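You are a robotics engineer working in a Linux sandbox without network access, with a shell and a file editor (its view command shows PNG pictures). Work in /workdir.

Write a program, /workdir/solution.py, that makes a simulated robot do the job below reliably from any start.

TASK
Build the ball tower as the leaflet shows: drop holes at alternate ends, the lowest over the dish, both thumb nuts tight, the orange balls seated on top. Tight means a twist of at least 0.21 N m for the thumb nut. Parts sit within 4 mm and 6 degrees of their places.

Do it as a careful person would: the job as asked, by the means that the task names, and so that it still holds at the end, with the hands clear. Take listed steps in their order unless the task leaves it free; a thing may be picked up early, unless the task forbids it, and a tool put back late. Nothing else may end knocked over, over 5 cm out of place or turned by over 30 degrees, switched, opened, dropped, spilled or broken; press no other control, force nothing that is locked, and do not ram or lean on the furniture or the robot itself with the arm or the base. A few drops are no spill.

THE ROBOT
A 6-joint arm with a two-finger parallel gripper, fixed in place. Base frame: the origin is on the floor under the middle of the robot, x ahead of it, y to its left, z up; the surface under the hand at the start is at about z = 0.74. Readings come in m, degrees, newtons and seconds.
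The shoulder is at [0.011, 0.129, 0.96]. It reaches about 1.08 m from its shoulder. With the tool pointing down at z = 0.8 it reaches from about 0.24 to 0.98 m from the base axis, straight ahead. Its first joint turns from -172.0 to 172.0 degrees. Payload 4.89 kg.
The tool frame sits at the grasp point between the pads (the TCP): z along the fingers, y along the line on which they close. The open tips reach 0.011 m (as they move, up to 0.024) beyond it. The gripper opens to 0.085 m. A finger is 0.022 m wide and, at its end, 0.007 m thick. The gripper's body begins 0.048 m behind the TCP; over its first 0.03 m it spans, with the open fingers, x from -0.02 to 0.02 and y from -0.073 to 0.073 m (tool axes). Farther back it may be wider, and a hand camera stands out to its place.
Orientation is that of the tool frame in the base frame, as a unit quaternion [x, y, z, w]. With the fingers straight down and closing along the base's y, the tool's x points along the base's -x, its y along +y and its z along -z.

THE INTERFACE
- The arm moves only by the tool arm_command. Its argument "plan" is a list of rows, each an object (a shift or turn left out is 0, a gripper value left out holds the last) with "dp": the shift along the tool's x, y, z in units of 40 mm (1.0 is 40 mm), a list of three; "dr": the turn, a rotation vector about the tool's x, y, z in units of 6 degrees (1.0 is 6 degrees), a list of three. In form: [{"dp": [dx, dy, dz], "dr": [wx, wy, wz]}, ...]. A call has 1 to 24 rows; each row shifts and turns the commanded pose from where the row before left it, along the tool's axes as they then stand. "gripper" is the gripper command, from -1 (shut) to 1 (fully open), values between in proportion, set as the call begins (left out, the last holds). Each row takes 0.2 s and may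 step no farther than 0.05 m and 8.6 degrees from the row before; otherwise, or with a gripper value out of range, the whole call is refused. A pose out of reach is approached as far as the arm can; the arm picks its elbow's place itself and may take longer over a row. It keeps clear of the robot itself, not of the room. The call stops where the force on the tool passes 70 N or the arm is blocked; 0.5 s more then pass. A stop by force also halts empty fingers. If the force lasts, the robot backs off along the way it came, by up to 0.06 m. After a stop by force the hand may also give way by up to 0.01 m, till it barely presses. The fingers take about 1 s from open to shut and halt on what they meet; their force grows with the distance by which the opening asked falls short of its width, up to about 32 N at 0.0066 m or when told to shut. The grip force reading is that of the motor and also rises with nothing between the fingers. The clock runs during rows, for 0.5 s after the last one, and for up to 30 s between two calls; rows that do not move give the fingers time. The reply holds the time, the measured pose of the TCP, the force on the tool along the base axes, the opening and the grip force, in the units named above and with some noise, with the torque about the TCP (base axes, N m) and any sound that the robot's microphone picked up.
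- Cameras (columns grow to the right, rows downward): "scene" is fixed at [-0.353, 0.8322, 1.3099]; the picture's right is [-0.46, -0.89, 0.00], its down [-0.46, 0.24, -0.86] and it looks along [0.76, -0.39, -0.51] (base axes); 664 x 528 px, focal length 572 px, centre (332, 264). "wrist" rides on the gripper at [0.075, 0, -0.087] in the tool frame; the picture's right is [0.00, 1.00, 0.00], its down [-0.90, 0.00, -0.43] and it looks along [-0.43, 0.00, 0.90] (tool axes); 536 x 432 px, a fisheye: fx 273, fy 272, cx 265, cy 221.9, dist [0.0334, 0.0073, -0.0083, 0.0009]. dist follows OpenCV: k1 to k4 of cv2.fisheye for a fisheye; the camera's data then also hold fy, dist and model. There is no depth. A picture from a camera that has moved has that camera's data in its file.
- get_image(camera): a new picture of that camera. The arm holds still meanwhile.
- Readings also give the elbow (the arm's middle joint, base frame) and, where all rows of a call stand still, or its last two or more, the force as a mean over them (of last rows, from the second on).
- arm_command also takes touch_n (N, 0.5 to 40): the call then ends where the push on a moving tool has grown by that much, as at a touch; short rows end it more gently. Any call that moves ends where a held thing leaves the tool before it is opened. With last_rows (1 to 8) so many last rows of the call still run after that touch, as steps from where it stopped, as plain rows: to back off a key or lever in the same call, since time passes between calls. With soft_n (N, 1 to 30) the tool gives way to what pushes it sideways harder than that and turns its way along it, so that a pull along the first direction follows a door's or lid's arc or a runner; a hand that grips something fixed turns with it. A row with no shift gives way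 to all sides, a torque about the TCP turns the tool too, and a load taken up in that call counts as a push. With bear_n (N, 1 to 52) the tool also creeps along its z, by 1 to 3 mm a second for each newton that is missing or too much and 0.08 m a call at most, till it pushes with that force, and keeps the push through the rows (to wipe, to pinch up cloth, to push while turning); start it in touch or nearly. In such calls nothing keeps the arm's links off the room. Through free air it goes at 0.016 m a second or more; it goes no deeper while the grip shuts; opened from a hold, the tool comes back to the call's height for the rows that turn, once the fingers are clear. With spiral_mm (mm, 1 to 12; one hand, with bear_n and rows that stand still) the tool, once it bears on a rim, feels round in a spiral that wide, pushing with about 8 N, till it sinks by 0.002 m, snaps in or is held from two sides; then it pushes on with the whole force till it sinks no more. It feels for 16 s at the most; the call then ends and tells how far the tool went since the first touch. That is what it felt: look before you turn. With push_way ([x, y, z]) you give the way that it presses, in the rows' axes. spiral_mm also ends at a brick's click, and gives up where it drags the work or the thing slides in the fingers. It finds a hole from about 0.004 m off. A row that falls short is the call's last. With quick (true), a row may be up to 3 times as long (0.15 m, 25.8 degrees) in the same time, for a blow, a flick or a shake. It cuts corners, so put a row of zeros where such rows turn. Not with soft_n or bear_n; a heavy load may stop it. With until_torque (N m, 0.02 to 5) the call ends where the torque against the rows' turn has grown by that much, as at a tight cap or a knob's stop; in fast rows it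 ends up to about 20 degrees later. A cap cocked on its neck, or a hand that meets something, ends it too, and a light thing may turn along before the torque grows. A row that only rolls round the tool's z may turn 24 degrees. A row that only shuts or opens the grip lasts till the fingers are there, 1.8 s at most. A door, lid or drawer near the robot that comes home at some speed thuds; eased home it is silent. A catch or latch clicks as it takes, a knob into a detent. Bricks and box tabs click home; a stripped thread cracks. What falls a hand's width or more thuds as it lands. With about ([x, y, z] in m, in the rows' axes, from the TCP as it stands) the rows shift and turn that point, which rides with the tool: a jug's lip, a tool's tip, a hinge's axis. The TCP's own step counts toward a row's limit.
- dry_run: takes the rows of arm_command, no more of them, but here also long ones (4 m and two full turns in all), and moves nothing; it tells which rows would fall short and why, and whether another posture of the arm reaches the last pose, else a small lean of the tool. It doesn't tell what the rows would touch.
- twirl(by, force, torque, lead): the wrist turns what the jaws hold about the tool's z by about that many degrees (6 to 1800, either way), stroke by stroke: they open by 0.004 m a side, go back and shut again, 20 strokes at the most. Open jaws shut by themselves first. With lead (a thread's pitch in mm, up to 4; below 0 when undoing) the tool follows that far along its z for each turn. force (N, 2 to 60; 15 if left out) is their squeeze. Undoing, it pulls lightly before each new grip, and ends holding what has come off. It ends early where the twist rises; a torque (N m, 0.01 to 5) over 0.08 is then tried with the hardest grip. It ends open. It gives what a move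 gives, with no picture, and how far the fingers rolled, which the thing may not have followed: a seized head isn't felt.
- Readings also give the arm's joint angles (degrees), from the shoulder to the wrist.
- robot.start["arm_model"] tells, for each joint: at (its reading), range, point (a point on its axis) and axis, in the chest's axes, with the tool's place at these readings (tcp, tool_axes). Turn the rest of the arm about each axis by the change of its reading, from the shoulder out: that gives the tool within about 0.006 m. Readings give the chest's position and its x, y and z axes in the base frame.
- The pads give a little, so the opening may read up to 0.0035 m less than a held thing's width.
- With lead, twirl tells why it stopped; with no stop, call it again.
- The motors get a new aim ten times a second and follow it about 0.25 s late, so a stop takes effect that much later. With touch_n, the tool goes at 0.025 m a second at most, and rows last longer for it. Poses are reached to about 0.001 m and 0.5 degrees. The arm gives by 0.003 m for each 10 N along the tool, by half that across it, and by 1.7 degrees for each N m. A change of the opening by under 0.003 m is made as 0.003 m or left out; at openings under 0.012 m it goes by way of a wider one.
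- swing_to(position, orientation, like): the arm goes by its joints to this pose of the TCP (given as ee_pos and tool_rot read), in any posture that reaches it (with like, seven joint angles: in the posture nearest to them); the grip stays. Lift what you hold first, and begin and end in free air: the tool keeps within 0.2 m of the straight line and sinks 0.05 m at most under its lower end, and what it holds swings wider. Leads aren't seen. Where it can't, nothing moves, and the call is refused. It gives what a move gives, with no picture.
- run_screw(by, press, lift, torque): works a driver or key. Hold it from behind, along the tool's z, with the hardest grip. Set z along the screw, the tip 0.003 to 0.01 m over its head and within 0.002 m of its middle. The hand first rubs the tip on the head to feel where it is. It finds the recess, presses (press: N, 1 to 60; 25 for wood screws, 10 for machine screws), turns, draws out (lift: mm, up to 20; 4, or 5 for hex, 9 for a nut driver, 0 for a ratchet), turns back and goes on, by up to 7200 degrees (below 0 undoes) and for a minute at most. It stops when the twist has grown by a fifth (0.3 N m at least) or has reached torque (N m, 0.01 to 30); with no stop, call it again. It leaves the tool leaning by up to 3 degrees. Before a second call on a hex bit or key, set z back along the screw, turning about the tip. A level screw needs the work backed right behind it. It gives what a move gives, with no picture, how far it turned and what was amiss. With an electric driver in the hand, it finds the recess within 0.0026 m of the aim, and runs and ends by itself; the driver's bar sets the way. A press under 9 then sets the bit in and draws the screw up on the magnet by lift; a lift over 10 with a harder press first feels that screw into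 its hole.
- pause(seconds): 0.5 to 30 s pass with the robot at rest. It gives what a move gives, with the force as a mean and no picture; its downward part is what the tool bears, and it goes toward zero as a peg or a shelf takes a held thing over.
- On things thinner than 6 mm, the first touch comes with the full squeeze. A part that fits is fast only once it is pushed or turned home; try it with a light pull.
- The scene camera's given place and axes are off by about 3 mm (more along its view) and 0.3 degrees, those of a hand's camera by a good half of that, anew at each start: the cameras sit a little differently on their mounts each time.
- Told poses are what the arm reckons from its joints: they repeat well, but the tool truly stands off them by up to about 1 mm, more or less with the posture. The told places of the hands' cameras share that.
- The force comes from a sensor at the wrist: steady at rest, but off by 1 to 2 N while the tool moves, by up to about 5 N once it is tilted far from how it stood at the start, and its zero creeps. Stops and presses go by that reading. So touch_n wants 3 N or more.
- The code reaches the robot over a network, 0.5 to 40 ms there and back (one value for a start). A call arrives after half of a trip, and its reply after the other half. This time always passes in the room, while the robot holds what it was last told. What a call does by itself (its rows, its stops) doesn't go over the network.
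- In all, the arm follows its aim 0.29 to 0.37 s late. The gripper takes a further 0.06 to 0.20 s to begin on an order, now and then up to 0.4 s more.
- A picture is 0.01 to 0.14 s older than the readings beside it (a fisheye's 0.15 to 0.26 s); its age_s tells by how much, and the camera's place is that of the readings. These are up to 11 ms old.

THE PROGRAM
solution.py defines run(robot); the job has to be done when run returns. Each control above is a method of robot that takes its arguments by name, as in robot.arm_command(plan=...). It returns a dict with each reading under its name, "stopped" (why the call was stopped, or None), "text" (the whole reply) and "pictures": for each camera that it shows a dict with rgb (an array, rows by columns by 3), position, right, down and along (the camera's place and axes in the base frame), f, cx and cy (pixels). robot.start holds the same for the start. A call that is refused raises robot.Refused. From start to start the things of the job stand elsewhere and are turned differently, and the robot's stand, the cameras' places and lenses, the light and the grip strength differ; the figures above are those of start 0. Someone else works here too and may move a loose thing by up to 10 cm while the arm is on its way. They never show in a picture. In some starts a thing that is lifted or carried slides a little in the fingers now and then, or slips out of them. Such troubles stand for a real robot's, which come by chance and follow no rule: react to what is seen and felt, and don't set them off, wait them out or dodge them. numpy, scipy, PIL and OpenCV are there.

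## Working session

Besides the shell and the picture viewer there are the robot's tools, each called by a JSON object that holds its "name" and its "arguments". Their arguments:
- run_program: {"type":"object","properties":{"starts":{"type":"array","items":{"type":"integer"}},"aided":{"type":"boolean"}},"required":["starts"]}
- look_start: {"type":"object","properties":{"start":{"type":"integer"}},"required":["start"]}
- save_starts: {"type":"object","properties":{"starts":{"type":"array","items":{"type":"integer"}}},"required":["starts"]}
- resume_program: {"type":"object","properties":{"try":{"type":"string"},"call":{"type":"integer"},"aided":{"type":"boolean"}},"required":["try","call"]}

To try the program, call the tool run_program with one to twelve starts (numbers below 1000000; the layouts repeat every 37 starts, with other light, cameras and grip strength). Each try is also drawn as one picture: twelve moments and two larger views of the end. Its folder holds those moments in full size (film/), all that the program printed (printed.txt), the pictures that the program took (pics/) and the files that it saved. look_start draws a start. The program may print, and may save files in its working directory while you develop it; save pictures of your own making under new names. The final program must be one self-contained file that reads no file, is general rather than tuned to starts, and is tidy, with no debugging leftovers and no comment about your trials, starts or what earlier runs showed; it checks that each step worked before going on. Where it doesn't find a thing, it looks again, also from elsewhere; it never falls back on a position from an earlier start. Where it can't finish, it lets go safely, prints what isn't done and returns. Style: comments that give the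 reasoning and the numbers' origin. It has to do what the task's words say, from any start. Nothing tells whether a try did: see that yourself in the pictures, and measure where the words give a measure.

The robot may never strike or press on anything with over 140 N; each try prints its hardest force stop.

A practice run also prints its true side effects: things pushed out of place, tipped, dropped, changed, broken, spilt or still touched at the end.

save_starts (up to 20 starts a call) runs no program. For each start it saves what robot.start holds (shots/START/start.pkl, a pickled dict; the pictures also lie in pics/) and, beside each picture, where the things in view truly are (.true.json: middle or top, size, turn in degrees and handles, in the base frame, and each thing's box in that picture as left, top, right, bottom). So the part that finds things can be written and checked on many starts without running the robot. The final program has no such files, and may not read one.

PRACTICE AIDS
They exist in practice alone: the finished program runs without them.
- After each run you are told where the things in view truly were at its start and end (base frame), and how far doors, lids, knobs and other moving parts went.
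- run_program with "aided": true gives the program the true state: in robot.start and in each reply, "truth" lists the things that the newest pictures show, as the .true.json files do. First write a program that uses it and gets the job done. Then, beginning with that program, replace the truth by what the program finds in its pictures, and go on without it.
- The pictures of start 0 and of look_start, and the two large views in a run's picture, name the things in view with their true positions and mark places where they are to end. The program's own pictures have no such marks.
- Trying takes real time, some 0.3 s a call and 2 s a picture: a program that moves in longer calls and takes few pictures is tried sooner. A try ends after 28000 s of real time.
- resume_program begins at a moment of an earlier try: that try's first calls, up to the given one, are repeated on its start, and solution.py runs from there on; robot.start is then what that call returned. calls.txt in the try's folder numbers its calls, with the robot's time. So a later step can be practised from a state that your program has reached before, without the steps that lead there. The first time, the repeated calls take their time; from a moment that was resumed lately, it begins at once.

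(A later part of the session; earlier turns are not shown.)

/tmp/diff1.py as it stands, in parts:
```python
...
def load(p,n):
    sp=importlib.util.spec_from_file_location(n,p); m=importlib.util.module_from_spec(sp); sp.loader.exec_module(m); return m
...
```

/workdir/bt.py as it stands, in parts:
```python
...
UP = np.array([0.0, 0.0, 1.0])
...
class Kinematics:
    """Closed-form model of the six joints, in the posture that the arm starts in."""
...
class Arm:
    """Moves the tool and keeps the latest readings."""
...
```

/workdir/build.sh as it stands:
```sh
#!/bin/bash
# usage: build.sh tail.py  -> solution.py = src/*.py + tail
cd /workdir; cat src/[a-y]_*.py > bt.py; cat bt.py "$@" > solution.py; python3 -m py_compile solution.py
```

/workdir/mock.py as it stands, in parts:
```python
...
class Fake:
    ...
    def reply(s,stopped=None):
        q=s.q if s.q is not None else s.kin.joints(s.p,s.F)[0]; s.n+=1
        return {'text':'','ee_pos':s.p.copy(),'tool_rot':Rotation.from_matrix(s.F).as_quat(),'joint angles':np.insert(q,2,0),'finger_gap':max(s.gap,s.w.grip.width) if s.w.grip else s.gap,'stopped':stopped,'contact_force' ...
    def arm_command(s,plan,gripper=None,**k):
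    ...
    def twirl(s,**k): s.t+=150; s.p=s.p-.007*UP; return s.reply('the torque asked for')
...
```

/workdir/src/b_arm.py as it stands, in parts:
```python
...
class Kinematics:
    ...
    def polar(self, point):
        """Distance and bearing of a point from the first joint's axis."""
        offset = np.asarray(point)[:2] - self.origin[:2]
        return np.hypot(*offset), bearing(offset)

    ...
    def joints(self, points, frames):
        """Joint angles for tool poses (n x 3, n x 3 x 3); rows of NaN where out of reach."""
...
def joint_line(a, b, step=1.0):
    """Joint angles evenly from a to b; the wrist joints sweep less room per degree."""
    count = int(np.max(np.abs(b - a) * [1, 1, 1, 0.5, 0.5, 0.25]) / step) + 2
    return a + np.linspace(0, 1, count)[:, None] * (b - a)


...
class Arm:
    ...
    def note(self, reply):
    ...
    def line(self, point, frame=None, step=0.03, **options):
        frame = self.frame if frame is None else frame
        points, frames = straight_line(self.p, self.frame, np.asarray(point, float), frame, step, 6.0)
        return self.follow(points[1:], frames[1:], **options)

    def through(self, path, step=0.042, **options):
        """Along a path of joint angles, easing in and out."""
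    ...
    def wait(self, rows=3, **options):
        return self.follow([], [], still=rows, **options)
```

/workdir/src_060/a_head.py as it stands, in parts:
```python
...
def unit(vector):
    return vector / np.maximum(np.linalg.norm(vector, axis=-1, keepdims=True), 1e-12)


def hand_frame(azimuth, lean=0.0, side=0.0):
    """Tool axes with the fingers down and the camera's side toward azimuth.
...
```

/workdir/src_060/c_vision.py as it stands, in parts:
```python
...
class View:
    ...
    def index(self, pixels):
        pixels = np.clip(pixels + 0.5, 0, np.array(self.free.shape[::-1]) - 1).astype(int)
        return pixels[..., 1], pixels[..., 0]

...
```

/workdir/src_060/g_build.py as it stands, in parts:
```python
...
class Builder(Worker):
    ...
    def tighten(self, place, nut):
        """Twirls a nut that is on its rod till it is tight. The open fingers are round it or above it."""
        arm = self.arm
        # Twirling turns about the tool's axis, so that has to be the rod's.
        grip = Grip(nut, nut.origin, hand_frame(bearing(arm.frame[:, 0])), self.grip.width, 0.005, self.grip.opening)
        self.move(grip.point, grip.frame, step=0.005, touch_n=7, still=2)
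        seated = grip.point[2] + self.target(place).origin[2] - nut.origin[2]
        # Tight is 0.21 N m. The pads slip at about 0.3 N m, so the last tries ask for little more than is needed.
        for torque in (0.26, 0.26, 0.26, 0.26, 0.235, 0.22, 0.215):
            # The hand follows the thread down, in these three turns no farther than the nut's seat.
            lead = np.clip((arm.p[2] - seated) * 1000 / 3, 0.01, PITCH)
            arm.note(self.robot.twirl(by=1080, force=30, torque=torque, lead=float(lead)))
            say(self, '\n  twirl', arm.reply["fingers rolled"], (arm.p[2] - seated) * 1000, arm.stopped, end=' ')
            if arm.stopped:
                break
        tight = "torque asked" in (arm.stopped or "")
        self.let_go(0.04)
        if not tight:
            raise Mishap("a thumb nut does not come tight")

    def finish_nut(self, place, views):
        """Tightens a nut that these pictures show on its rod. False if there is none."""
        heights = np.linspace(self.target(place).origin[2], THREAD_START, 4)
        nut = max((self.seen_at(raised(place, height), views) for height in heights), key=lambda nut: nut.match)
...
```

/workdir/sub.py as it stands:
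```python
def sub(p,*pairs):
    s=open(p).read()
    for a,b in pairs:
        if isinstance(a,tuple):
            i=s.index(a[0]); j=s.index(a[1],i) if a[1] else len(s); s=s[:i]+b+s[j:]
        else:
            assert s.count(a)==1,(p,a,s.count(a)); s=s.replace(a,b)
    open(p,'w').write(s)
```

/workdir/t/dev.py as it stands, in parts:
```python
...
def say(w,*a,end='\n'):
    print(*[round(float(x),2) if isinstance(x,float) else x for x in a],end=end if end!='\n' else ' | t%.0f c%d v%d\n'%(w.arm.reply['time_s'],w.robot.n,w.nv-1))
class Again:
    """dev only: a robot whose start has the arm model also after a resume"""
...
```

{"name": "resume_program", "arguments": {"try": "060_start203", "call": 434, "aided": true}}

```text
start 203: the program ran to its end; ended at 1370 s after 203 calls; force stops 0; side effects: none; picture: runs/061_start203/film.png
truly, at the start (base frame, m): tower base middle [0.373, 0.299, 0.851], turned 49.0 degrees; catch dish middle [0.305, 0.758, 0.748], turned -49.0 degrees; metal spacer middle [0.385, 0.643, 0.752], turned 166.0 degrees; metal spacer middle [0.298, 0.389, 0.752], turned -51.0 degrees; red tower ramp middle [0.654, 0.203, 0.747], turned -45.0 degrees; metal spacer middle [0.169, 0.535, 0.752], turned 83.0 degrees; metal spacer middle [0.212, 0.72, 0.752], turned 85.0 degrees; yellow tower ramp middle [0.931, 0.258, 0.747], turned -124.0 degrees; metal spacer middle [0.45, 0.461, 0.752], turned -163.0 degrees; metal spacer middle [0.414, 0.544, 0.752], turned 140.0 degrees; green tower ramp middle [0.488, 0.088, 0.747], turned -78.0 degrees; metal spacer middle [0.338, 0.442, 0.752], turned -63.0 degrees; metal spacer middle [0.298, 0.879, 0.752], turned 138.0 degrees; blue tower ramp middle [0.59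, 0.428, 0.747], turned 138.0 degrees; top bar middle [0.884, 0.386, 0.754], turned 19.0 degrees; orange ball middle [0.215, 0.608, 0.755], turned 135.0 degrees
truly, at the end (base frame, m): tower base middle [0.373, 0.299, 0.851], turned 49.0 degrees; catch dish middle [0.418, 0.35, 0.769], turned 24.0 degrees; metal spacer middle [0.444, 0.379, 0.851], turned 136.0 degrees; metal spacer middle [0.302, 0.218, 0.773], turned -97.0 degrees; red tower ramp middle [0.372, 0.299, 0.792], turned 49.0 degrees; metal spacer middle [0.301, 0.217, 0.812], turned 41.0 degrees; metal spacer middle [0.301, 0.218, 0.89], turned 42.0 degrees; yellow tower ramp middle [0.373, 0.299, 0.831], turned -132.0 degrees; metal spacer middle [0.444, 0.38, 0.812], turned -164.0 degrees; metal spacer middle [0.302, 0.217, 0.851], turned 84.0 degrees; green tower ramp middle [0.373, 0.298, 0.87], turned 49.0 degrees; metal spacer middle [0.444, 0.38, 0.773], turned -56.0 degrees; metal spacer middle [0.444, 0.38, 0.89], turned 130.0 degrees; blue tower ramp middle [0.373, 0.299, 0.909], turned -132.0 degrees; top bar middle [0.373, 0.298, 0.931], turned 48.0 degrees; orange ball middle [0.215, 0.608, 0.755], turned 135.0 degrees
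LAST REPLY: time_s: 1172.7 | ee_pos: [0.3015, 0.2176, 0.9757] | tool_rot: [-0.088, 0.996, -0.003, -0.011] | contact_force: [-0.2, 1.2, 0.0] | mean force: [-0.17, 1.15, -0.08] | torque: [-0.16, -0.04, 0.0] | finger_gap: 0.0416 | grasp_force: 0.0 | fingers rolled: 667.0 | strokes: 7 | stopped: the twist at the wrist rose to the torque asked for
before []
gripped 0.090
turned 1 deg: twist 0.098 roll 8.1  []
turned 2 deg: twist 0.103 roll 8.9  []
turned 3 deg: twist 0.101 roll 9.9  []
turned 4 deg: twist 0.100 roll 10.9  []
turned 5 deg: twist 0.096 roll 11.9  []
after []
```

```bash
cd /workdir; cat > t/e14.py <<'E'
import numpy as np
def run(robot):
    """dev: the fingers are open round a nut that was just twirled. What twist does it take?"""
    print('LAST', robot.start['ee_pos'], robot.start.get('fingers rolled'), robot.start['stopped'])
    def nuts(tag):
        robot.pause(seconds=0.6); r=robot.get_image(camera='wrist'); T=r.get('truth') or []
        print(tag,len(T),[(t['name'][:9],t['centre'],t['yaw']) for t in T if 'nut' in t['name'] or 'base' in t['name']])
    def twist(n=12): return np.mean([robot.pause(seconds=0.5)['torque'][2] for _ in range(n)])
    nuts('before'); zero=twist()
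    r=robot.arm_command(plan=[{'dp':[0,0,0]}]*6,gripper=-1); print('gripped %.3f'%(twist()-zero),r['finger_gap'],r['grasp_force'],r.get('mean force'))
    for i in range(8):
        r=robot.arm_command(plan=[{'dr':[0,0,1/6]}]*4+[{'dp':[0,0,0]}]*2)
        print('roll',r['joint angles'][-1],'first %.2f mean %.3f'%(r['torque'][2]-zero,twist(8)-zero),'gap',r['finger_gap'],'F',r.get('mean force'))
    nuts('turned')
    r=robot.arm_command(plan=[{'dr':[0,0,2/6]}]*20,until_torque=0.21); print('until',r['joint angles'][-1],r['stopped'],r['torque'])
    robot.arm_command(plan=[{'dp':[0,0,0]}]*5,gripper=0.05); nuts('after')
E
cp t/e14.py solution.py
```

```text
(no output)
```

{"name": "resume_program", "arguments": {"try": "060_start203", "call": 434, "aided": true}}

```text
start 203: the program ran to its end; ended at 1291 s after 105 calls; force stops 0; side effects: none; picture: runs/062_start203/film.png
truly, at the start (base frame, m): tower base middle [0.373, 0.299, 0.851], turned 49.0 degrees; catch dish middle [0.305, 0.758, 0.748], turned -49.0 degrees; metal spacer middle [0.385, 0.643, 0.752], turned 166.0 degrees; metal spacer middle [0.298, 0.389, 0.752], turned -51.0 degrees; red tower ramp middle [0.654, 0.203, 0.747], turned -45.0 degrees; metal spacer middle [0.169, 0.535, 0.752], turned 83.0 degrees; metal spacer middle [0.212, 0.72, 0.752], turned 85.0 degrees; yellow tower ramp middle [0.931, 0.258, 0.747], turned -124.0 degrees; metal spacer middle [0.45, 0.461, 0.752], turned -163.0 degrees; metal spacer middle [0.414, 0.544, 0.752], turned 140.0 degrees; green tower ramp middle [0.488, 0.088, 0.747], turned -78.0 degrees; metal spacer middle [0.338, 0.442, 0.752], turned -63.0 degrees; metal spacer middle [0.298, 0.879, 0.752], turned 138.0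 degrees; blue tower ramp middle [0.59, 0.428, 0.747], turned 138.0 degrees; top bar middle [0.884, 0.386, 0.754], turned 19.0 degrees; orange ball middle [0.215, 0.608, 0.755], turned 135.0 degrees
truly, at the end (base frame, m): tower base middle [0.373, 0.299, 0.851], turned 49.0 degrees; catch dish middle [0.418, 0.35, 0.769], turned 24.0 degrees; metal spacer middle [0.444, 0.379, 0.851], turned 136.0 degrees; metal spacer middle [0.302, 0.217, 0.773], turned -97.0 degrees; red tower ramp middle [0.372, 0.299, 0.792], turned 49.0 degrees; metal spacer middle [0.301, 0.217, 0.812], turned 41.0 degrees; metal spacer middle [0.302, 0.218, 0.89], turned 42.0 degrees; yellow tower ramp middle [0.373, 0.299, 0.831], turned -132.0 degrees; metal spacer middle [0.444, 0.38, 0.812], turned -164.0 degrees; metal spacer middle [0.302, 0.217, 0.851], turned 84.0 degrees; green tower ramp middle [0.373, 0.298, 0.87], turned 49.0 degrees; metal spacer middle [0.444, 0.38, 0.773], turned -56.0 degrees; metal spacer middle [0.444, 0.38, 0.89], turned 130.0 degrees; blue tower ramp middle [0.373, 0.299, 0.909], turned -132.0 degrees; top bar middle [0.373, 0.298, 0.931], turned 49.0 degrees; orange ball middle [0.215, 0.608, 0.755], turned 135.0 degrees
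LAST [0.3015, 0.2176, 0.9757] 667.0 the twist at the wrist rose to the torque asked for
before 16 [('tower bas', [0.373, 0.299, 0.851], 49.0)]
gripped 0.100 0.0272 21.1 [-0.19, 1.09, 0.01]
roll 11.1 first 0.19 mean 0.103 gap 0.0276 F [-0.27, 0.99, 0.06]
roll 15.1 first 0.18 mean 0.093 gap 0.0276 F [-0.56, 1.22, -0.08]
roll 19.1 first 0.10 mean 0.050 gap 0.0281 F [-0.42, 1.02, 0.38]
roll 23.3 first 0.10 mean 0.073 gap 0.0281 F [-0.37, 1.19, 0.25]
roll 27.4 first 0.08 mean 0.028 gap 0.0276 F [-0.54, 0.68, 0.13]
roll 31.2 first 0.03 mean 0.010 gap 0.0276 F [-0.18, 0.64, 0.01]
roll 34.9 first 0.06 mean -0.003 gap 0.0272 F [-0.46, 1.01, 0.0]
roll 39.3 first 0.17 mean 0.119 gap 0.0272 F [-0.18, 0.9, -0.49]
turned 16 [('tower bas', [0.373, 0.299, 0.851], 49.0)]
until 79.3 None [-0.06, -0.07, 0.17]
after 16 [('tower bas', [0.373, 0.299, 0.851], 49.0)]
```

{"name": "resume_program", "arguments": {"try": "060_start204", "call": 442, "aided": true}}

```text
start 204: the program ran to its end; ended at 1329 s after 105 calls; force stops 0; side effects: none; picture: runs/063_start204/film.png
truly, at the start (base frame, m): tower base middle [0.479, 0.278, 0.851], turned -117.0 degrees; catch dish middle [0.419, 0.639, 0.748], turned 44.0 degrees; metal spacer middle [0.371, 0.352, 0.752], turned -173.0 degrees; metal spacer middle [0.478, 0.497, 0.752], turned 162.0 degrees; red tower ramp middle [0.717, 0.186, 0.747], turned -44.0 degrees; metal spacer middle [0.218, 0.363, 0.752], turned -130.0 degrees; metal spacer middle [0.341, 0.403, 0.752], turned -13.0 degrees; yellow tower ramp middle [0.843, 0.242, 0.747], turned -45.0 degrees; metal spacer middle [0.295, 0.277, 0.752], turned -2.0 degrees; metal spacer middle [0.194, 0.694, 0.752], turned -150.0 degrees; green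 tower ramp middle [0.608, 0.076, 0.747], turned 141.0 degrees; metal spacer middle [0.441, 0.479, 0.752], turned 126.0 degrees; metal spacer middle [0.44, 0.391, 0.752], turned -111.0 degrees; blue tower ramp middle [0.786, 0.198, 0.747], turned 133.0 degrees; top bar middle [0.854, 0.364, 0.754], turned 136.0 degrees; orange ball middle [0.107, 0.487, 0.749], turned 24.0 degrees
truly, at the end (base frame, m): tower base middle [0.478, 0.278, 0.851], turned -117.0 degrees; catch dish middle [0.446, 0.218, 0.769], turned 17.0 degrees; metal spacer middle [0.527, 0.374, 0.812], turned -170.0 degrees; metal spacer middle [0.527, 0.374, 0.89], turned 138.0 degrees; red tower ramp middle [0.478, 0.279, 0.792], turned -117.0 degrees; metal spacer middle [0.428, 0.181, 0.773], turned -160.0 degrees; metal spacer middle [0.428, 0.182, 0.812], turned -89.0 degrees; yellow tower ramp middle [0.477, 0.278, 0.831], turned 63.0 degrees; metal spacer middle [0.527, 0.374, 0.773], turned 14.0 degrees; metal spacer middle [0.429, 0.182, 0.89], turned 137.0 degrees; green tower ramp middle [0.478, 0.278, 0.87], turned -117.0 degrees; metal spacer middle [0.428, 0.182, 0.851], turned 69.0 degrees; metal spacer middle [0.527, 0.373, 0.851], turned -165.0 degrees; blue tower ramp middle [0.478, 0.277, 0.909], turned 63.0 degrees; top bar middle [0.478, 0.278, 0.93], turned -117.0 degrees; orange ball middle [0.107, 0.487, 0.749], turned 24.0 degrees
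LAST [0.4288, 0.1819, 0.9741] 204.0 the twist at the wrist rose to the torque asked for
before 16 [('tower bas', [0.478, 0.278, 0.851], -117.0)]
gripped -0.040 0.0272 40.5 [0.3, -0.75, 0.77]
roll 40.6 first 0.22 mean -0.015 gap 0.0267 F [0.42, -1.07, 0.25]
roll 44.7 first 0.04 mean 0.017 gap 0.0267 F [0.93, -0.96, 0.29]
roll 48.4 first 0.04 mean 0.034 gap 0.0272 F [0.04, -0.06, 0.4]
roll 52.6 first 0.10 mean 0.079 gap 0.0272 F [0.89, -1.67, 0.02]
roll 56.5 first 0.16 mean 0.075 gap 0.0272 F [0.12, -1.07, 0.81]
roll 60.4 first 0.12 mean 0.083 gap 0.0272 F [0.26, -1.28, 1.01]
roll 64.4 first 0.27 mean 0.104 gap 0.0272 F [0.5, -0.68, 0.3]
roll 68.5 first 0.24 mean 0.104 gap 0.0272 F [-1.04, -0.01, 0.19]
turned 16 [('tower bas', [0.478, 0.278, 0.851], -117.0)]
until 69.8 stopped in row 3: the torque grew by the amount asked; the commanded pose is now the measured one [0.13, 0.17, -0.24]
after 16 [('tower bas', [0.478, 0.278, 0.851], -117.0)]
```

```bash
cd /workdir && cp final_060.py solution.py
```

```text
(no output)
```

```bash
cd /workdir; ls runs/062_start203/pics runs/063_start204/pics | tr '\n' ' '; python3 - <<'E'
import glob,cv2,numpy as np,json
rows=[]
for r in ('062_start203','063_start204'):
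    P=sorted(glob.glob(f'runs/{r}/pics/*_wrist.png'))[-3:]
    rows.append(np.hstack([cv2.resize(cv2.imread(p)[110:270,185:345],None,fx=3,fy=3,interpolation=cv2.INTER_CUBIC) for p in P]))
    for f in sorted(glob.glob(f'runs/{r}/pics/*true.json'))[-3:]: print(f,[t['name'] for t in json.load(open(f))])
cv2.imwrite('v/a.png',np.vstack(rows))
E
```

```text
runs/062_start203/pics: 490_wrist.json 490_wrist.png 590_wrist.json 590_wrist.png 594_wrist.json 594_wrist.png  runs/063_start204/pics: 498_wrist.json 498_wrist.png 599_wrist.json 599_wrist.png 603_wrist.json 603_wrist.png 
```

View /workdir/v/a.png

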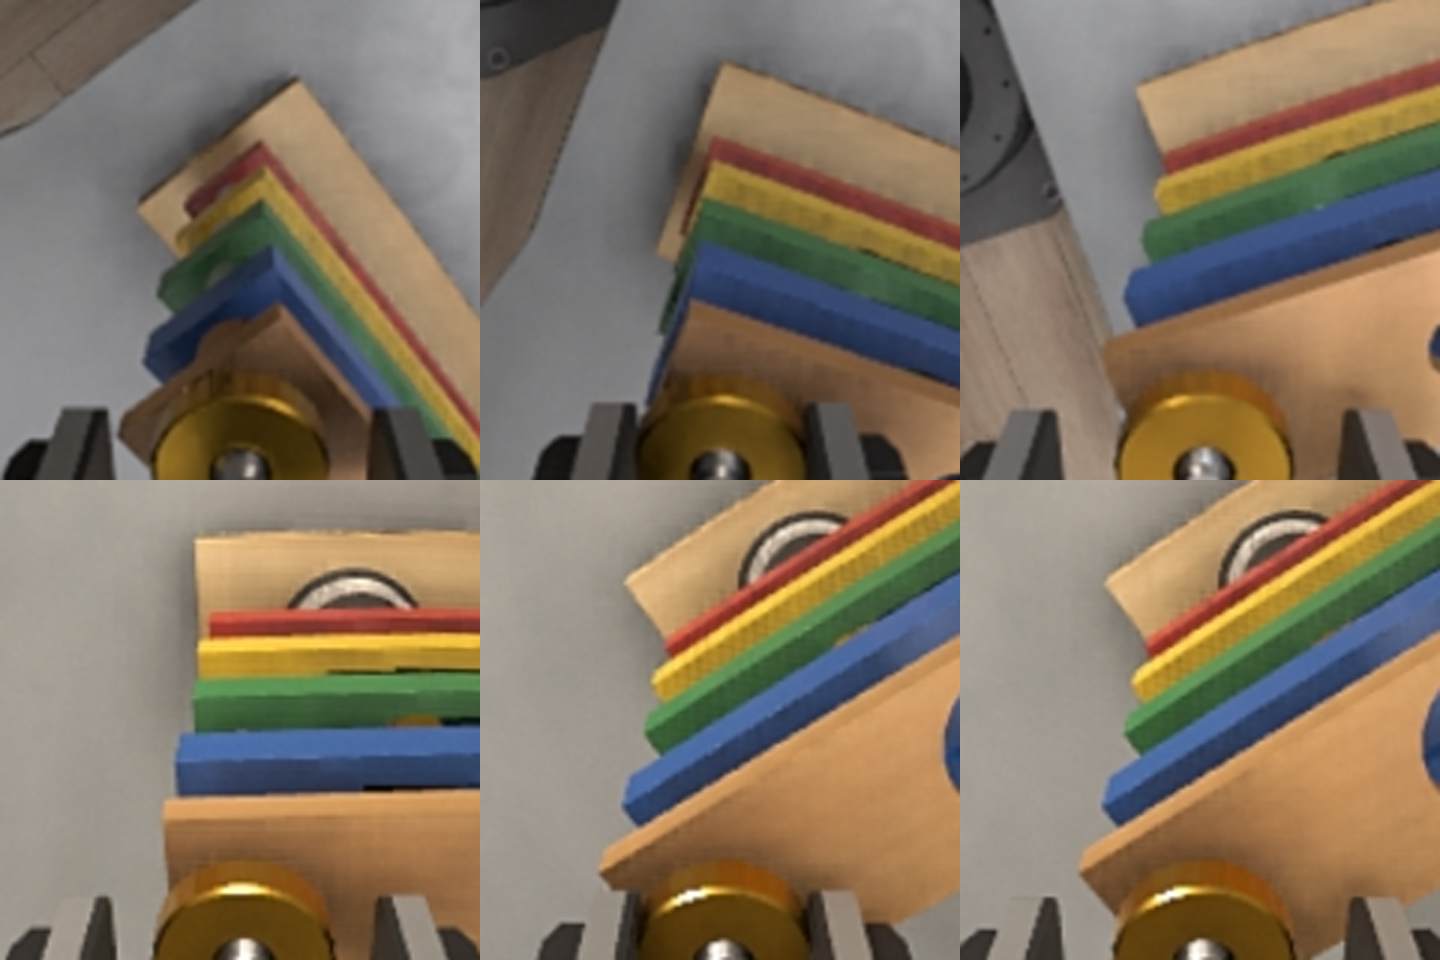

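```bash
cd /workdir && python3 - <<'E'
import glob,pickle,numpy as np
for r in ('056_start75','056_start76','056_start77','056_start79'):
    out=[]
    for f in sorted(glob.glob(f'runs/{r}/view*.pkl')):
        d,tcp,fr,gap,st=pickle.load(open(f,'rb')); T=st['truth'] or []
        n=[(t['centre'][2],t['yaw']) for t in T if 'nut' in t['name']]
        out.append((f[-7:-4],st['built'],len(T),n))
    print(r,'lens',sorted({o[2] for o in out}),[o for o in out if o[3] and o[1] and o[1]>=14][:14])
E
tail -4 runs/060_start206/calls.txt
```

```text
056_start75 lens [16] []
056_start76 lens [16] []
056_start77 lens [16] []
056_start79 lens [16] []
682 1710.7 s get_image
683 1712.7 s arm_command
684 1713.9 s arm_command
685 1716.6 s arm_command
```

```bash
cd /workdir && cat > t/e15.py <<'E'

def run(robot):
    """dev: the fingers are open round a nut that was just twirled. Its true turn after twists of several sizes."""
    robot=Again(robot); arm=Arm(robot); kin=arm.kin; p0,f0,q0=arm.p,arm.frame,arm.q
    cam=np.array(robot.get_image(camera='scene')['pictures']['scene']['position'])
    arm.line(p0+.04*UP,step=.01); arm.line([*p0[:2],1.14]); q1=arm.q
    def nut():
        T=robot.get_image(camera='wrist').get('truth') or []
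        return len(T),[(t['centre'][2],t['yaw']) for t in T if 'nut' in t['name'] and np.hypot(*(t['centre']-p0)[:2])<.01]
    block=cam+.3*unit(np.array([*p0[:2],.85])-cam)-.13*UP
    arm.through(joint_line(arm.q,kin.joints(block,hand_frame(kin.polar(block)[1]+180))[0]),still=3)
    print('scene',len(robot.get_image(camera='scene').get('truth') or []))
    arm.through(joint_line(arm.q,q1),still=2); arm.line(p0+.04*UP,f0,still=2); arm.line(p0,f0,step=.005,still=3,touch_n=7)
    print('as left',nut())
    def tw(by,torque,force=30):
        o={'torque':torque} if torque else {}
        arm.note(robot.twirl(by=by,force=force,lead=.01*np.sign(by),**o)); r=arm.reply
        arm.wait(3,gap=.044); arm.line(p0,f0,still=3); print('twirl',by,torque,'rolled',r.get('fingers rolled'),(r['stopped'] or '')[-26:],nut())
    for t in (.15,.21,.21,.235,.26,.30,.36): tw(120,t)
    tw(-120,None,60)
    for t in (.1,.15,.21,.26): tw(240,t)
E
./build.sh t/dev.py t/e15.py
```

```text
(no output)
```

{"name": "resume_program", "arguments": {"try": "060_start203", "call": 434, "aided": true}}

```text
start 203: the program ran to its end; ended at 1419 s after 57 calls; force stops 0; side effects: none; picture: runs/064_start203/film.png
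truly, at the start (base frame, m): tower base middle [0.373, 0.299, 0.851], turned 49.0 degrees; catch dish middle [0.305, 0.758, 0.748], turned -49.0 degrees; metal spacer middle [0.385, 0.643, 0.752], turned 166.0 degrees; metal spacer middle [0.298, 0.389, 0.752], turned -51.0 degrees; red tower ramp middle [0.654, 0.203, 0.747], turned -45.0 degrees; metal spacer middle [0.169, 0.535, 0.752], turned 83.0 degrees; metal spacer middle [0.212, 0.72, 0.752], turned 85.0 degrees; yellow tower ramp middle [0.931, 0.258, 0.747], turned -124.0 degrees; metal spacer middle [0.45, 0.461, 0.752], turned -163.0 degrees; metal spacer middle [0.414, 0.544, 0.752], turned 140.0 degrees; green tower ramp middle [0.488, 0.088, 0.747], turned -78.0 degrees; metal spacer middle [0.338, 0.442, 0.752], turned -63.0 degrees; metal spacer middle [0.298, 0.879, 0.752], turned 138.0 degrees; blue tower ramp middle [0.59, 0.428, 0.747], turned 138.0 degrees; top bar middle [0.884, 0.386, 0.754], turned 19.0 degrees; orange ball middle [0.215, 0.608, 0.755], turned 135.0 degrees
truly, at the end (base frame, m): tower base middle [0.373, 0.299, 0.851], turned 49.0 degrees; catch dish middle [0.418, 0.35, 0.769], turned 24.0 degrees; metal spacer middle [0.444, 0.38, 0.851], turned 136.0 degrees; metal spacer middle [0.302, 0.217, 0.773], turned -97.0 degrees; red tower ramp middle [0.372, 0.299, 0.792], turned 49.0 degrees; metal spacer middle [0.302, 0.217, 0.812], turned 41.0 degrees; metal spacer middle [0.302, 0.218, 0.89], turned 42.0 degrees; yellow tower ramp middle [0.373, 0.299, 0.831], turned -132.0 degrees; metal spacer middle [0.444, 0.38, 0.812], turned -164.0 degrees; metal spacer middle [0.302, 0.217, 0.851], turned 84.0 degrees; green tower ramp middle [0.373, 0.298, 0.87],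 turned 49.0 degrees; metal spacer middle [0.444, 0.38, 0.773], turned -56.0 degrees; metal spacer middle [0.444, 0.38, 0.89], turned 130.0 degrees; blue tower ramp middle [0.373, 0.299, 0.909], turned -132.0 degrees; top bar middle [0.373, 0.299, 0.931], turned 49.0 degrees; orange ball middle [0.215, 0.608, 0.755], turned 135.0 degrees
scene 16
as left (16, [(0.951, 58.0)])
twirl 120 0.15 rolled 0.0 se to the torque asked for (16, [(0.951, 57.0)])
twirl 120 0.21 rolled 120.0  (16, [(0.951, 56.0)])
twirl 120 0.21 rolled 120.0  (16, [(0.951, 54.0)])
twirl 120 0.235 rolled 0.0 se to the torque asked for (16, [(0.951, 54.0)])
twirl 120 0.26 rolled 0.0 se to the torque asked for (16, [(0.951, 54.0)])
twirl 120 0.3 rolled 120.0  (16, [(0.951, 53.0)])
twirl 120 0.36 rolled 120.0  (16, [(0.951, 52.0)])
twirl -120 None rolled -120.0  (16, [(0.952, 172.0)])
twirl 240 0.1 rolled 46.0 se to the torque asked for (16, [(0.952, 113.0)])
twirl 240 0.15 rolled 14.0 se to the torque asked for (16, [(0.952, 96.0)])
twirl 240 0.21 rolled 26.0 se to the torque asked for (16, [(0.952, 83.0)])
twirl 240 0.26 rolled 8.0 se to the torque asked for (16, [(0.952, 72.0)])
```

{"name": "resume_program", "arguments": {"try": "060_start204", "call": 442, "aided": true}}

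```text
start 204: the program crashed; ended at 1217 s after 3 calls; force stops 0; side effects: none; picture: runs/065_start204/film.png
truly, at the start (base frame, m): tower base middle [0.479, 0.278, 0.851], turned -117.0 degrees; catch dish middle [0.419, 0.639, 0.748], turned 44.0 degrees; metal spacer middle [0.371, 0.352, 0.752], turned -173.0 degrees; metal spacer middle [0.478, 0.497, 0.752], turned 162.0 degrees; red tower ramp middle [0.717, 0.186, 0.747], turned -44.0 degrees; metal spacer middle [0.218, 0.363, 0.752], turned -130.0 degrees; metal spacer middle [0.341, 0.403, 0.752], turned -13.0 degrees; yellow tower ramp middle [0.843, 0.242, 0.747], turned -45.0 degrees; metal spacer middle [0.295, 0.277, 0.752], turned -2.0 degrees; metal spacer middle [0.194, 0.694, 0.752], turned -150.0 degrees; green tower ramp middle [0.608, 0.076, 0.747], turned 141.0 degrees; metal spacer middle [0.441, 0.479, 0.752], turned 126.0 degrees; metal spacer middle [0.44, 0.391, 0.752], turned -111.0 degrees; blue tower ramp middle [0.786, 0.198, 0.747], turned 133.0 degrees; top bar middle [0.854, 0.364, 0.754], turned 136.0 degrees; orange ball middle [0.107, 0.487, 0.749], turned 24.0 degrees
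truly, at the end (base frame, m): tower base middle [0.478, 0.278, 0.851], turned -117.0 degrees; catch dish middle [0.446, 0.218, 0.769], turned 17.0 degrees; metal spacer middle [0.527, 0.374, 0.812], turned -170.0 degrees; metal spacer middle [0.527, 0.374, 0.89], turned 138.0 degrees; red tower ramp middle [0.478, 0.279, 0.792], turned -117.0 degrees; metal spacer middle [0.429, 0.181, 0.773], turned -160.0 degrees; metal spacer middle [0.429, 0.182, 0.812], turned -89.0 degrees; yellow tower ramp middle [0.477, 0.278, 0.831], turned 63.0 degrees; metal spacer middle [0.527, 0.374, 0.773], turned 14.0 degrees; metal spacer middle [0.429, 0.182, 0.89], turned 137.0 degrees; green tower ramp middle [0.478, 0.278, 0.87], turned -117.0 degrees; metal spacer middle [0.428, 0.182, 0.851], turned 69.0 degrees; metal spacer middle [0.527, 0.373, 0.851], turned -165.0 degrees; blue tower ramp middle [0.478, 0.277, 0.909], turned 63.0 degrees; top bar middle [0.478, 0.278, 0.931], turned -117.0 degrees; orange ball middle [0.107, 0.487, 0.749], turned 24.0 degrees
Traceback (most recent call last):
  File "solution.py", line 2347, in run
    arm.through(joint_line(arm.q,kin.joints(block,hand_frame(kin.polar(block)[1]+180))[0]),still=3)
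                ~~~~~~~~~~^^^^^^^^^^^^^^^^^^^^^^^^^^^^^^^^^^^^^^^^^^^^^^^^^^^^^^^^^^^^^^^^
  File "solution.py", line 270, in joint_line
    count = int(np.max(np.abs(b - a) * [1, 1, 1, 0.5, 0.5, 0.25]) / step) + 2
            ~~~^^^^^^^^^^^^^^^^^^^^^^^^^^^^^^^^^^^^^^^^^^^^^^^^^^^^^^^^^^
ValueError: cannot convert float NaN to integer
```

```bash
cd /workdir && cp final_060.py solution.py
```

```text
(no output)
```

```bash
cd /workdir; python3 - <<'E'
from sub import sub
sub('t/e15.py',('''    block=cam+.3*unit(np.array([*p0[:2],.85])-cam)-.13*UP
    arm.through(joint_line(arm.q,kin.joints(block,hand_frame(kin.polar(block)[1]+180))[0]),still=3)
''','''    blocks=[cam+d*unit(np.array([*p0[:2],.85])-cam)-.13*UP for d in (.3,.35,.4,.45,.5)]
    arm.through(joint_line(arm.q,next(q for q in (kin.joints(b,hand_frame(kin.polar(b)[1]+180))[0] for b in blocks) if not np.isnan(q[0]))),still=3)
'''),('for t in (.15,.21,.21,.235,.26,.30,.36): tw(120,t)','for t in (.15,.21,.21): tw(120,t)'))
E
./build.sh t/dev.py t/e15.py
```

```text
(no output)
```

{"name": "resume_program", "arguments": {"try": "060_start204", "call": 442, "aided": true}}

```text
start 204: the program crashed; ended at 1217 s after 3 calls; force stops 0; side effects: none; picture: runs/066_start204/film.png
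truly, at the start (base frame, m): tower base middle [0.479, 0.278, 0.851], turned -117.0 degrees; catch dish middle [0.419, 0.639, 0.748], turned 44.0 degrees; metal spacer middle [0.371, 0.352, 0.752], turned -173.0 degrees; metal spacer middle [0.478, 0.497, 0.752], turned 162.0 degrees; red tower ramp middle [0.717, 0.186, 0.747], turned -44.0 degrees; metal spacer middle [0.218, 0.363, 0.752], turned -130.0 degrees; metal spacer middle [0.341, 0.403, 0.752], turned -13.0 degrees; yellow tower ramp middle [0.843, 0.242, 0.747], turned -45.0 degrees; metal spacer middle [0.295, 0.277, 0.752], turned -2.0 degrees; metal spacer middle [0.194, 0.694, 0.752], turned -150.0 degrees; green tower ramp middle [0.608, 0.076, 0.747], turned 141.0 degrees; metal spacer middle [0.441, 0.479, 0.752], turned 126.0 degrees; metal spacer middle [0.44, 0.391, 0.752], turned -111.0 degrees; blue tower ramp middle [0.786, 0.198, 0.747], turned 133.0 degrees; top bar middle [0.854, 0.364, 0.754], turned 136.0 degrees; orange ball middle [0.107, 0.487, 0.749], turned 24.0 degrees
truly, at the end (base frame, m): tower base middle [0.478, 0.278, 0.851], turned -117.0 degrees; catch dish middle [0.446, 0.218, 0.769], turned 17.0 degrees; metal spacer middle [0.527, 0.374, 0.812], turned -170.0 degrees; metal spacer middle [0.527, 0.374, 0.89], turned 138.0 degrees; red tower ramp middle [0.478, 0.279, 0.792], turned -117.0 degrees; metal spacer middle [0.429, 0.181, 0.773], turned -160.0 degrees; metal spacer middle [0.429, 0.182, 0.812], turned -89.0 degrees; yellow tower ramp middle [0.477, 0.278, 0.831], turned 63.0 degrees; metal spacer middle [0.527, 0.374, 0.773], turned 14.0 degrees; metal spacer middle [0.429, 0.182, 0.89], turned 137.0 degrees; green tower ramp middle [0.478, 0.278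, 0.87], turned -117.0 degrees; metal spacer middle [0.428, 0.182, 0.851], turned 69.0 degrees; metal spacer middle [0.527, 0.373, 0.851], turned -165.0 degrees; blue tower ramp middle [0.478, 0.277, 0.909], turned 63.0 degrees; top bar middle [0.478, 0.278, 0.931], turned -117.0 degrees; orange ball middle [0.107, 0.487, 0.749], turned 24.0 degrees
Traceback (most recent call last):
  File "solution.py", line 2347, in run
    arm.through(joint_line(arm.q,next(q for q in (kin.joints(b,hand_frame(kin.polar(b)[1]+180))[0] for b in blocks) if not np.isnan(q[0]))),still=3)
                                 ~~~~^^^^^^^^^^^^^^^^^^^^^^^^^^^^^^^^^^^^^^^^^^^^^^^^^^^^^^^^^^^^^^^^^^^^^^^^^^^^^^^^^^^^^^^^^^^^^^^^^^^^^
StopIteration
```

```bash
cd /workdir && cp final_060.py solution.py && cmp solution.py runs/060_start209/solution.py && echo restored
```

```text
restored
```

```bash
cd /workdir && python3 - <<'E'
from bt import *
import json,pickle
cam=np.array(json.load(open('runs/060_start204/pics/000_scene.json'))['position']); kin=Kinematics(pickle.load(open('shots/19/start.pkl','rb'))); p0=np.array([.429,.182,.85]); print(cam)
for d in (.3,.4,.5,.6,.7,.8):
    b=cam+d*unit(p0-cam)-.13*UP; print(d,b.round(2),np.round(kin.polar(b),2),[kin.joints(b,hand_frame(kin.polar(b)[1]+a))[0].round() for a in (180,90)])
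for s in range(200,210): print(s,json.load(open(f'runs/060_start{s}/pics/000_scene.json'))['position'])
E
```

```text
[-0.8462  0.5174  1.3287]
0.3 [-0.57  0.45  1.1 ] [  0.77 144.88] [array([nan, nan, nan, nan, nan, nan]), array([nan, nan, nan, nan, nan, nan])]
0.4 [-0.48  0.42  1.06] [  0.69 142.15] [array([nan, nan, nan, nan, nan, nan]), array([nan, nan, nan, nan, nan, nan])]
0.5 [-0.39  0.4   1.03] [  0.6  138.63] [array([nan, nan, nan, nan, nan, nan]), array([nan, nan, nan, nan, nan, nan])]
0.6 [-0.3   0.37  0.99] [  0.52 133.98] [array([119.,   5., 107., 112.,  90., -15.]), array([119.,   5., 107., 112.,  90.,  75.])]
0.7 [-0.21  0.35  0.96] [  0.44 127.64] [array([110.,  -4., 121., 118.,  90., -18.]), array([110.,  -4., 121., 118.,  90.,  72.])]
0.8 [-0.12  0.33  0.93] [  0.37 118.76] [array([ 98., -12., 134., 122.,  90., -21.]), array([ 98., -12., 134., 122.,  90.,  69.])]
200 [-0.5659, 0.8831, 1.2841]
201 [-0.6791, 0.9331, 1.3147]
202 [-0.2653, 0.7791, 1.2767]
203 [-0.5071, 0.6927, 1.216]
204 [-0.8462, 0.5174, 1.3287]
205 [-0.3864, 0.8066, 1.2266]
206 [0.4856, 0.0888, 1.9466]
207 [-0.2086, 0.9544, 1.2383]
208 [-0.0829, 0.9698, 1.2218]
209 [1.1737, -0.0676, 1.0706]
```

```bash
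cd /workdir && sed -i 's/(.3,.35,.4,.45,.5)\]/(.3,.35,.4,.45,.5,.6)]/' t/e15.py && ./build.sh t/dev.py t/e15.py
```

```text
(no output)
```

{"name": "resume_program", "arguments": {"try": "060_start204", "call": 442, "aided": true}}

```text
start 204: the program ran to its end; ended at 1378 s after 43 calls; force stops 0; side effects: none; picture: runs/067_start204/film.png
truly, at the start (base frame, m): tower base middle [0.479, 0.278, 0.851], turned -117.0 degrees; catch dish middle [0.419, 0.639, 0.748], turned 44.0 degrees; metal spacer middle [0.371, 0.352, 0.752], turned -173.0 degrees; metal spacer middle [0.478, 0.497, 0.752], turned 162.0 degrees; red tower ramp middle [0.717, 0.186, 0.747], turned -44.0 degrees; metal spacer middle [0.218, 0.363, 0.752], turned -130.0 degrees; metal spacer middle [0.341, 0.403, 0.752], turned -13.0 degrees; yellow tower ramp middle [0.843, 0.242, 0.747], turned -45.0 degrees; metal spacer middle [0.295, 0.277, 0.752], turned -2.0 degrees; metal spacer middle [0.194, 0.694, 0.752], turned -150.0 degrees; green tower ramp middle [0.608, 0.076, 0.747], turned 141.0 degrees; metal spacer middle [0.441, 0.479, 0.752], turned 126.0 degrees; metal spacer middle [0.44, 0.391, 0.752], turned -111.0 degrees; blue tower ramp middle [0.786, 0.198, 0.747], turned 133.0 degrees; top bar middle [0.854, 0.364, 0.754], turned 136.0 degrees; orange ball middle [0.107, 0.487, 0.749], turned 24.0 degrees
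truly, at the end (base frame, m): tower base middle [0.478, 0.278, 0.851], turned -117.0 degrees; catch dish middle [0.446, 0.218, 0.769], turned 17.0 degrees; metal spacer middle [0.527, 0.374, 0.812], turned -170.0 degrees; metal spacer middle [0.527, 0.374, 0.89], turned 138.0 degrees; red tower ramp middle [0.478, 0.279, 0.792], turned -117.0 degrees; metal spacer middle [0.429, 0.181, 0.773], turned -160.0 degrees; metal spacer middle [0.429, 0.182, 0.812], turned -89.0 degrees; yellow tower ramp middle [0.477, 0.278, 0.831], turned 63.0 degrees; metal spacer middle [0.527, 0.374, 0.773], turned 14.0 degrees; metal spacer middle [0.429, 0.182, 0.89], turned 137.0 degrees; green tower ramp middle [0.478, 0.278, 0.87], turned -117.0 degrees; metal spacer middle [0.428, 0.182, 0.851], turned 69.0 degrees; metal spacer middle [0.527, 0.373, 0.851], turned -165.0 degrees; blue tower ramp middle [0.478, 0.277, 0.909], turned 63.0 degrees; top bar middle [0.478, 0.278, 0.931], turned -117.0 degrees; orange ball middle [0.107, 0.487, 0.749], turned 24.0 degrees
scene 16
as left (16, [(0.952, -136.0)])
twirl 120 0.15 rolled 1.0 se to the torque asked for (16, [(0.952, -138.0)])
twirl 120 0.21 rolled 0.0 se to the torque asked for (16, [(0.952, -138.0)])
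twirl 120 0.21 rolled 1.0 se to the torque asked for (16, [(0.952, -137.0)])
twirl -120 None rolled -120.0  (16, [(0.952, -15.0)])
twirl 240 0.1 rolled 62.0 se to the torque asked for (16, [(0.952, -114.0)])
twirl 240 0.15 rolled 26.0 se to the torque asked for (16, [(0.952, -134.0)])
twirl 240 0.21 rolled 1.0 se to the torque asked for (16, [(0.952, -138.0)])
twirl 240 0.26 rolled 1.0 se to the torque asked for (16, [(0.952, -139.0)])
```

{"name": "resume_program", "arguments": {"try": "060_start202", "call": 447, "aided": true}}

```text
start 202: the program ran to its end; ended at 1413 s after 41 calls; force stops 0; side effects: none; picture: runs/068_start202/film.png
truly, at the start (base frame, m): tower base middle [0.449, 0.397, 0.851], turned -139.0 degrees; catch dish middle [0.357, 0.706, 0.748], turned 47.0 degrees; metal spacer middle [0.426, 0.652, 0.752], turned -39.0 degrees; metal spacer middle [0.285, 0.672, 0.752], turned 63.0 degrees; red tower ramp middle [0.751, 0.113, 0.747], turned -48.0 degrees; metal spacer middle [0.499, 0.31, 0.752], turned 179.0 degrees; metal spacer middle [0.549, 0.348, 0.752], turned -109.0 degrees; yellow tower ramp middle [0.535, 0.191, 0.747], turned -139.0 degrees; metal spacer middle [0.367, 0.452, 0.76], turned 41.0 degrees; metal spacer middle [0.628, 0.382, 0.752], turned -5.0 degrees; green tower ramp middle [0.641, 0.029, 0.747], turned 119.0 degrees; metal spacer middle [0.54, 0.561, 0.752], turned 110.0 degrees; metal spacer middle [0.399, 0.498, 0.76], turned 162.0 degrees; blue tower ramp middle [0.768, 0.24, 0.747], turned 134.0 degrees; top bar middle [0.921, 0.253, 0.754], turned -19.0 degrees; orange ball middle [0.177, 0.53, 0.749], turned 128.0 degrees
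truly, at the end (base frame, m): tower base middle [0.449, 0.397, 0.851], turned -139.0 degrees; catch dish middle [0.398, 0.353, 0.769], turned 58.0 degrees; metal spacer middle [0.367, 0.327, 0.89], turned -52.0 degrees; metal spacer middle [0.367, 0.327, 0.851], turned -62.0 degrees; red tower ramp middle [0.45, 0.397, 0.792], turned -140.0 degrees; metal spacer middle [0.531, 0.468, 0.773], turned -126.0 degrees; metal spacer middle [0.53, 0.468, 0.812], turned -51.0 degrees; yellow tower ramp middle [0.449, 0.397, 0.831], turned 41.0 degrees; metal spacer middle [0.367, 0.327, 0.773], turned 5.0 degrees; metal spacer middle [0.531, 0.468, 0.851], turned 29.0 degrees; green tower ramp middle [0.449, 0.398, 0.87], turned -140.0 degrees; metal spacer middle [0.531, 0.467, 0.89], turned 106.0 degrees; metal spacer middle [0.367, 0.327, 0.812], turned 149.0 degrees; blue tower ramp middle [0.449, 0.397, 0.909], turned 40.0 degrees; top bar middle [0.449, 0.397, 0.931], turned -139.0 degrees; orange ball middle [0.177, 0.53, 0.749], turned 128.0 degrees
scene 16
as left (16, [])
twirl 120 0.15 rolled 0.0 se to the torque asked for (16, [])
twirl 120 0.21 rolled 0.0 se to the torque asked for (16, [])
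twirl 120 0.21 rolled 0.0 se to the torque asked for (16, [])
twirl -120 None rolled -120.0  (16, [])
twirl 240 0.1 rolled 80.0 se to the torque asked for (16, [])
twirl 240 0.15 rolled 0.0 se to the torque asked for (16, [])
twirl 240 0.21 rolled 0.0 se to the torque asked for (16, [])
twirl 240 0.26 rolled 8.0 se to the torque asked for (16, [])
```

```bash
cd /workdir && cp final_060.py solution.py && cmp solution.py runs/060_start209/solution.py && echo restored
```

```text
restored
```

```bash
cd /workdir; python3 - <<'E'
s=open('t/e15.py').read(); s=s[:s.index('    for t in (.15')]
s+='''    def twist(n): return np.mean([robot.pause(seconds=0.5)['torque'][2] for _ in range(n)])
    zero=twist(30); print('zero %.3f'%zero)
    for rep,step in enumerate((2,2,4)):
        tw(-80,None,60); arm.wait(6,gap=0); print('gripped %.3f'%(twist(10)-zero),nut()[1])
        for k in range(12):
            T=[]
            for _ in range(10//step+(step==4)):
                arm.note(robot.arm_command(plan=[{'dr':[0,0,step/6]}])); T.append(arm.reply['torque'][2]-zero)
            y=nut()[1]; print('%.0f:%.2f@%s'%(arm.q[5],np.mean(T),y and int(y[0][1])),end=' ')
        print(); arm.wait(4,gap=.044); arm.line(p0,f0,still=3)
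'''
open('t/e16.py','w').write(s)
E
./build.sh t/dev.py t/e16.py
```

```text
(no output)
```

{"name": "resume_program", "arguments": {"try": "060_start204", "call": 442, "aided": true}}

```text
start 204: the program ran to its end; ended at 1517 s after 288 calls; force stops 0; side effects: none; picture: runs/069_start204/film.png
truly, at the start (base frame, m): tower base middle [0.479, 0.278, 0.851], turned -117.0 degrees; catch dish middle [0.419, 0.639, 0.748], turned 44.0 degrees; metal spacer middle [0.371, 0.352, 0.752], turned -173.0 degrees; metal spacer middle [0.478, 0.497, 0.752], turned 162.0 degrees; red tower ramp middle [0.717, 0.186, 0.747], turned -44.0 degrees; metal spacer middle [0.218, 0.363, 0.752], turned -130.0 degrees; metal spacer middle [0.341, 0.403, 0.752], turned -13.0 degrees; yellow tower ramp middle [0.843, 0.242, 0.747], turned -45.0 degrees; metal spacer middle [0.295, 0.277, 0.752], turned -2.0 degrees; metal spacer middle [0.194, 0.694, 0.752], turned -150.0 degrees; green tower ramp middle [0.608, 0.076, 0.747], turned 141.0 degrees; metal spacer middle [0.441, 0.479, 0.752], turned 126.0 degrees; metal spacer middle [0.44, 0.391, 0.752], turned -111.0 degrees; blue tower ramp middle [0.786, 0.198, 0.747], turned 133.0 degrees; top bar middle [0.854, 0.364, 0.754], turned 136.0 degrees; orange ball middle [0.107, 0.487, 0.749], turned 24.0 degrees
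truly, at the end (base frame, m): tower base middle [0.478, 0.278, 0.851], turned -117.0 degrees; catch dish middle [0.446, 0.218, 0.769], turned 17.0 degrees; metal spacer middle [0.527, 0.374, 0.812], turned -170.0 degrees; metal spacer middle [0.527, 0.374, 0.89], turned 138.0 degrees; red tower ramp middle [0.478, 0.279, 0.792], turned -118.0 degrees; metal spacer middle [0.428, 0.182, 0.773], turned -160.0 degrees; metal spacer middle [0.429, 0.182, 0.812], turned -89.0 degrees; yellow tower ramp middle [0.477, 0.278, 0.831], turned 63.0 degrees; metal spacer middle [0.527, 0.374, 0.773], turned 14.0 degrees; metal spacer middle [0.429, 0.182, 0.889], turned 137.0 degrees; green tower ramp middle [0.478, 0.278, 0.87], turned -117.0 degrees; metal spacer middle [0.428, 0.182, 0.85], turned 68.0 degrees; metal spacer middle [0.527, 0.373, 0.851], turned -165.0 degrees; blue tower ramp middle [0.478, 0.277, 0.909], turned 62.0 degrees; top bar middle [0.478, 0.278, 0.93], turned -118.0 degrees; orange ball middle [0.107, 0.487, 0.749], turned 24.0 degrees
scene 16
as left (16, [(0.952, -136.0)])
zero 0.012
twirl -80 None rolled -80.0  (16, [(0.952, -55.0)])
gripped -0.030 [(0.952, -55.0)]
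47:0.02@-65 57:0.04@-75 67:0.04@-85 77:0.04@-95 87:0.06@-104 97:0.08@-114 107:0.15@-123 117:0.16@-129 127:0.17@-135 137:0.23@-144 147:0.28@-153 156:0.28@-162 
twirl -80 None rolled -80.0  (16, [(0.952, -84.0)])
gripped -0.022 [(0.952, -84.0)]
47:0.05@-94 57:0.05@-104 67:0.08@-113 77:0.12@-122 86:0.14@-125 97:0.20@-134 107:0.25@-144 116:0.26@-153 126:0.32@-162 136:0.31@-172 146:0.38@179 156:0.41@170 
twirl -80 None rolled -80.0  (16, [(0.952, -115.0)])
gripped 0.052 [(0.952, -114.0)]
48:0.11@-125 60:0.15@-129 72:0.22@-141 84:0.29@-152 96:0.34@-163 108:0.36@-174 120:0.42@175 132:0.47@164 144:0.51@153 156:0.47@146 168:0.25@145 175:0.09@145
```

```bash
cd /workdir && cp final_060.py solution.py
```

```text
(no output)
```

```bash
cd /workdir; python3 - <<'E'
from sub import sub
sub('src/g_build.py',
('''        # Tight is 0.21 N m. The pads slip at about 0.3 N m, so the last tries ask for little more than is needed.
''','''        # Tight is 0.21 N m. Weak pads slip at not much more, so the last tries ask for less.
'''),
('''        tight = "torque asked" in (arm.stopped or "")
''','''        tight = "torque asked" in (arm.stopped or "")
        # A twirl stops at a peak, some 0.05 N m over what the nut then holds. For a margin the nut is turned
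        # on, to 0.34 N m or as far as the pads take it. The base stays put up to 0.5 N m.
        for _ in range(2 if tight else 0):
            arm.note(self.robot.twirl(by=120, force=30, torque=0.34, lead=0.01))
            say(self, '\\n  extra', arm.reply["fingers rolled"], arm.stopped, end=' ')
'''))
s=open('t/e16.py').read()
s=s.replace("    zero=twist(30);","    for rep in range(2):\n        tw(-100,None,60); tw(400,.26); tw(120,.34); tw(120,.34)\n    zero=twist(30);").replace('enumerate((2,2,4))','enumerate((2,4))').replace('range(12)','range(10 if step==2 else 8)')
open('t/e17.py','w').write(s)
E
./build.sh t/dev.py t/e17.py
```

```text
(no output)
```

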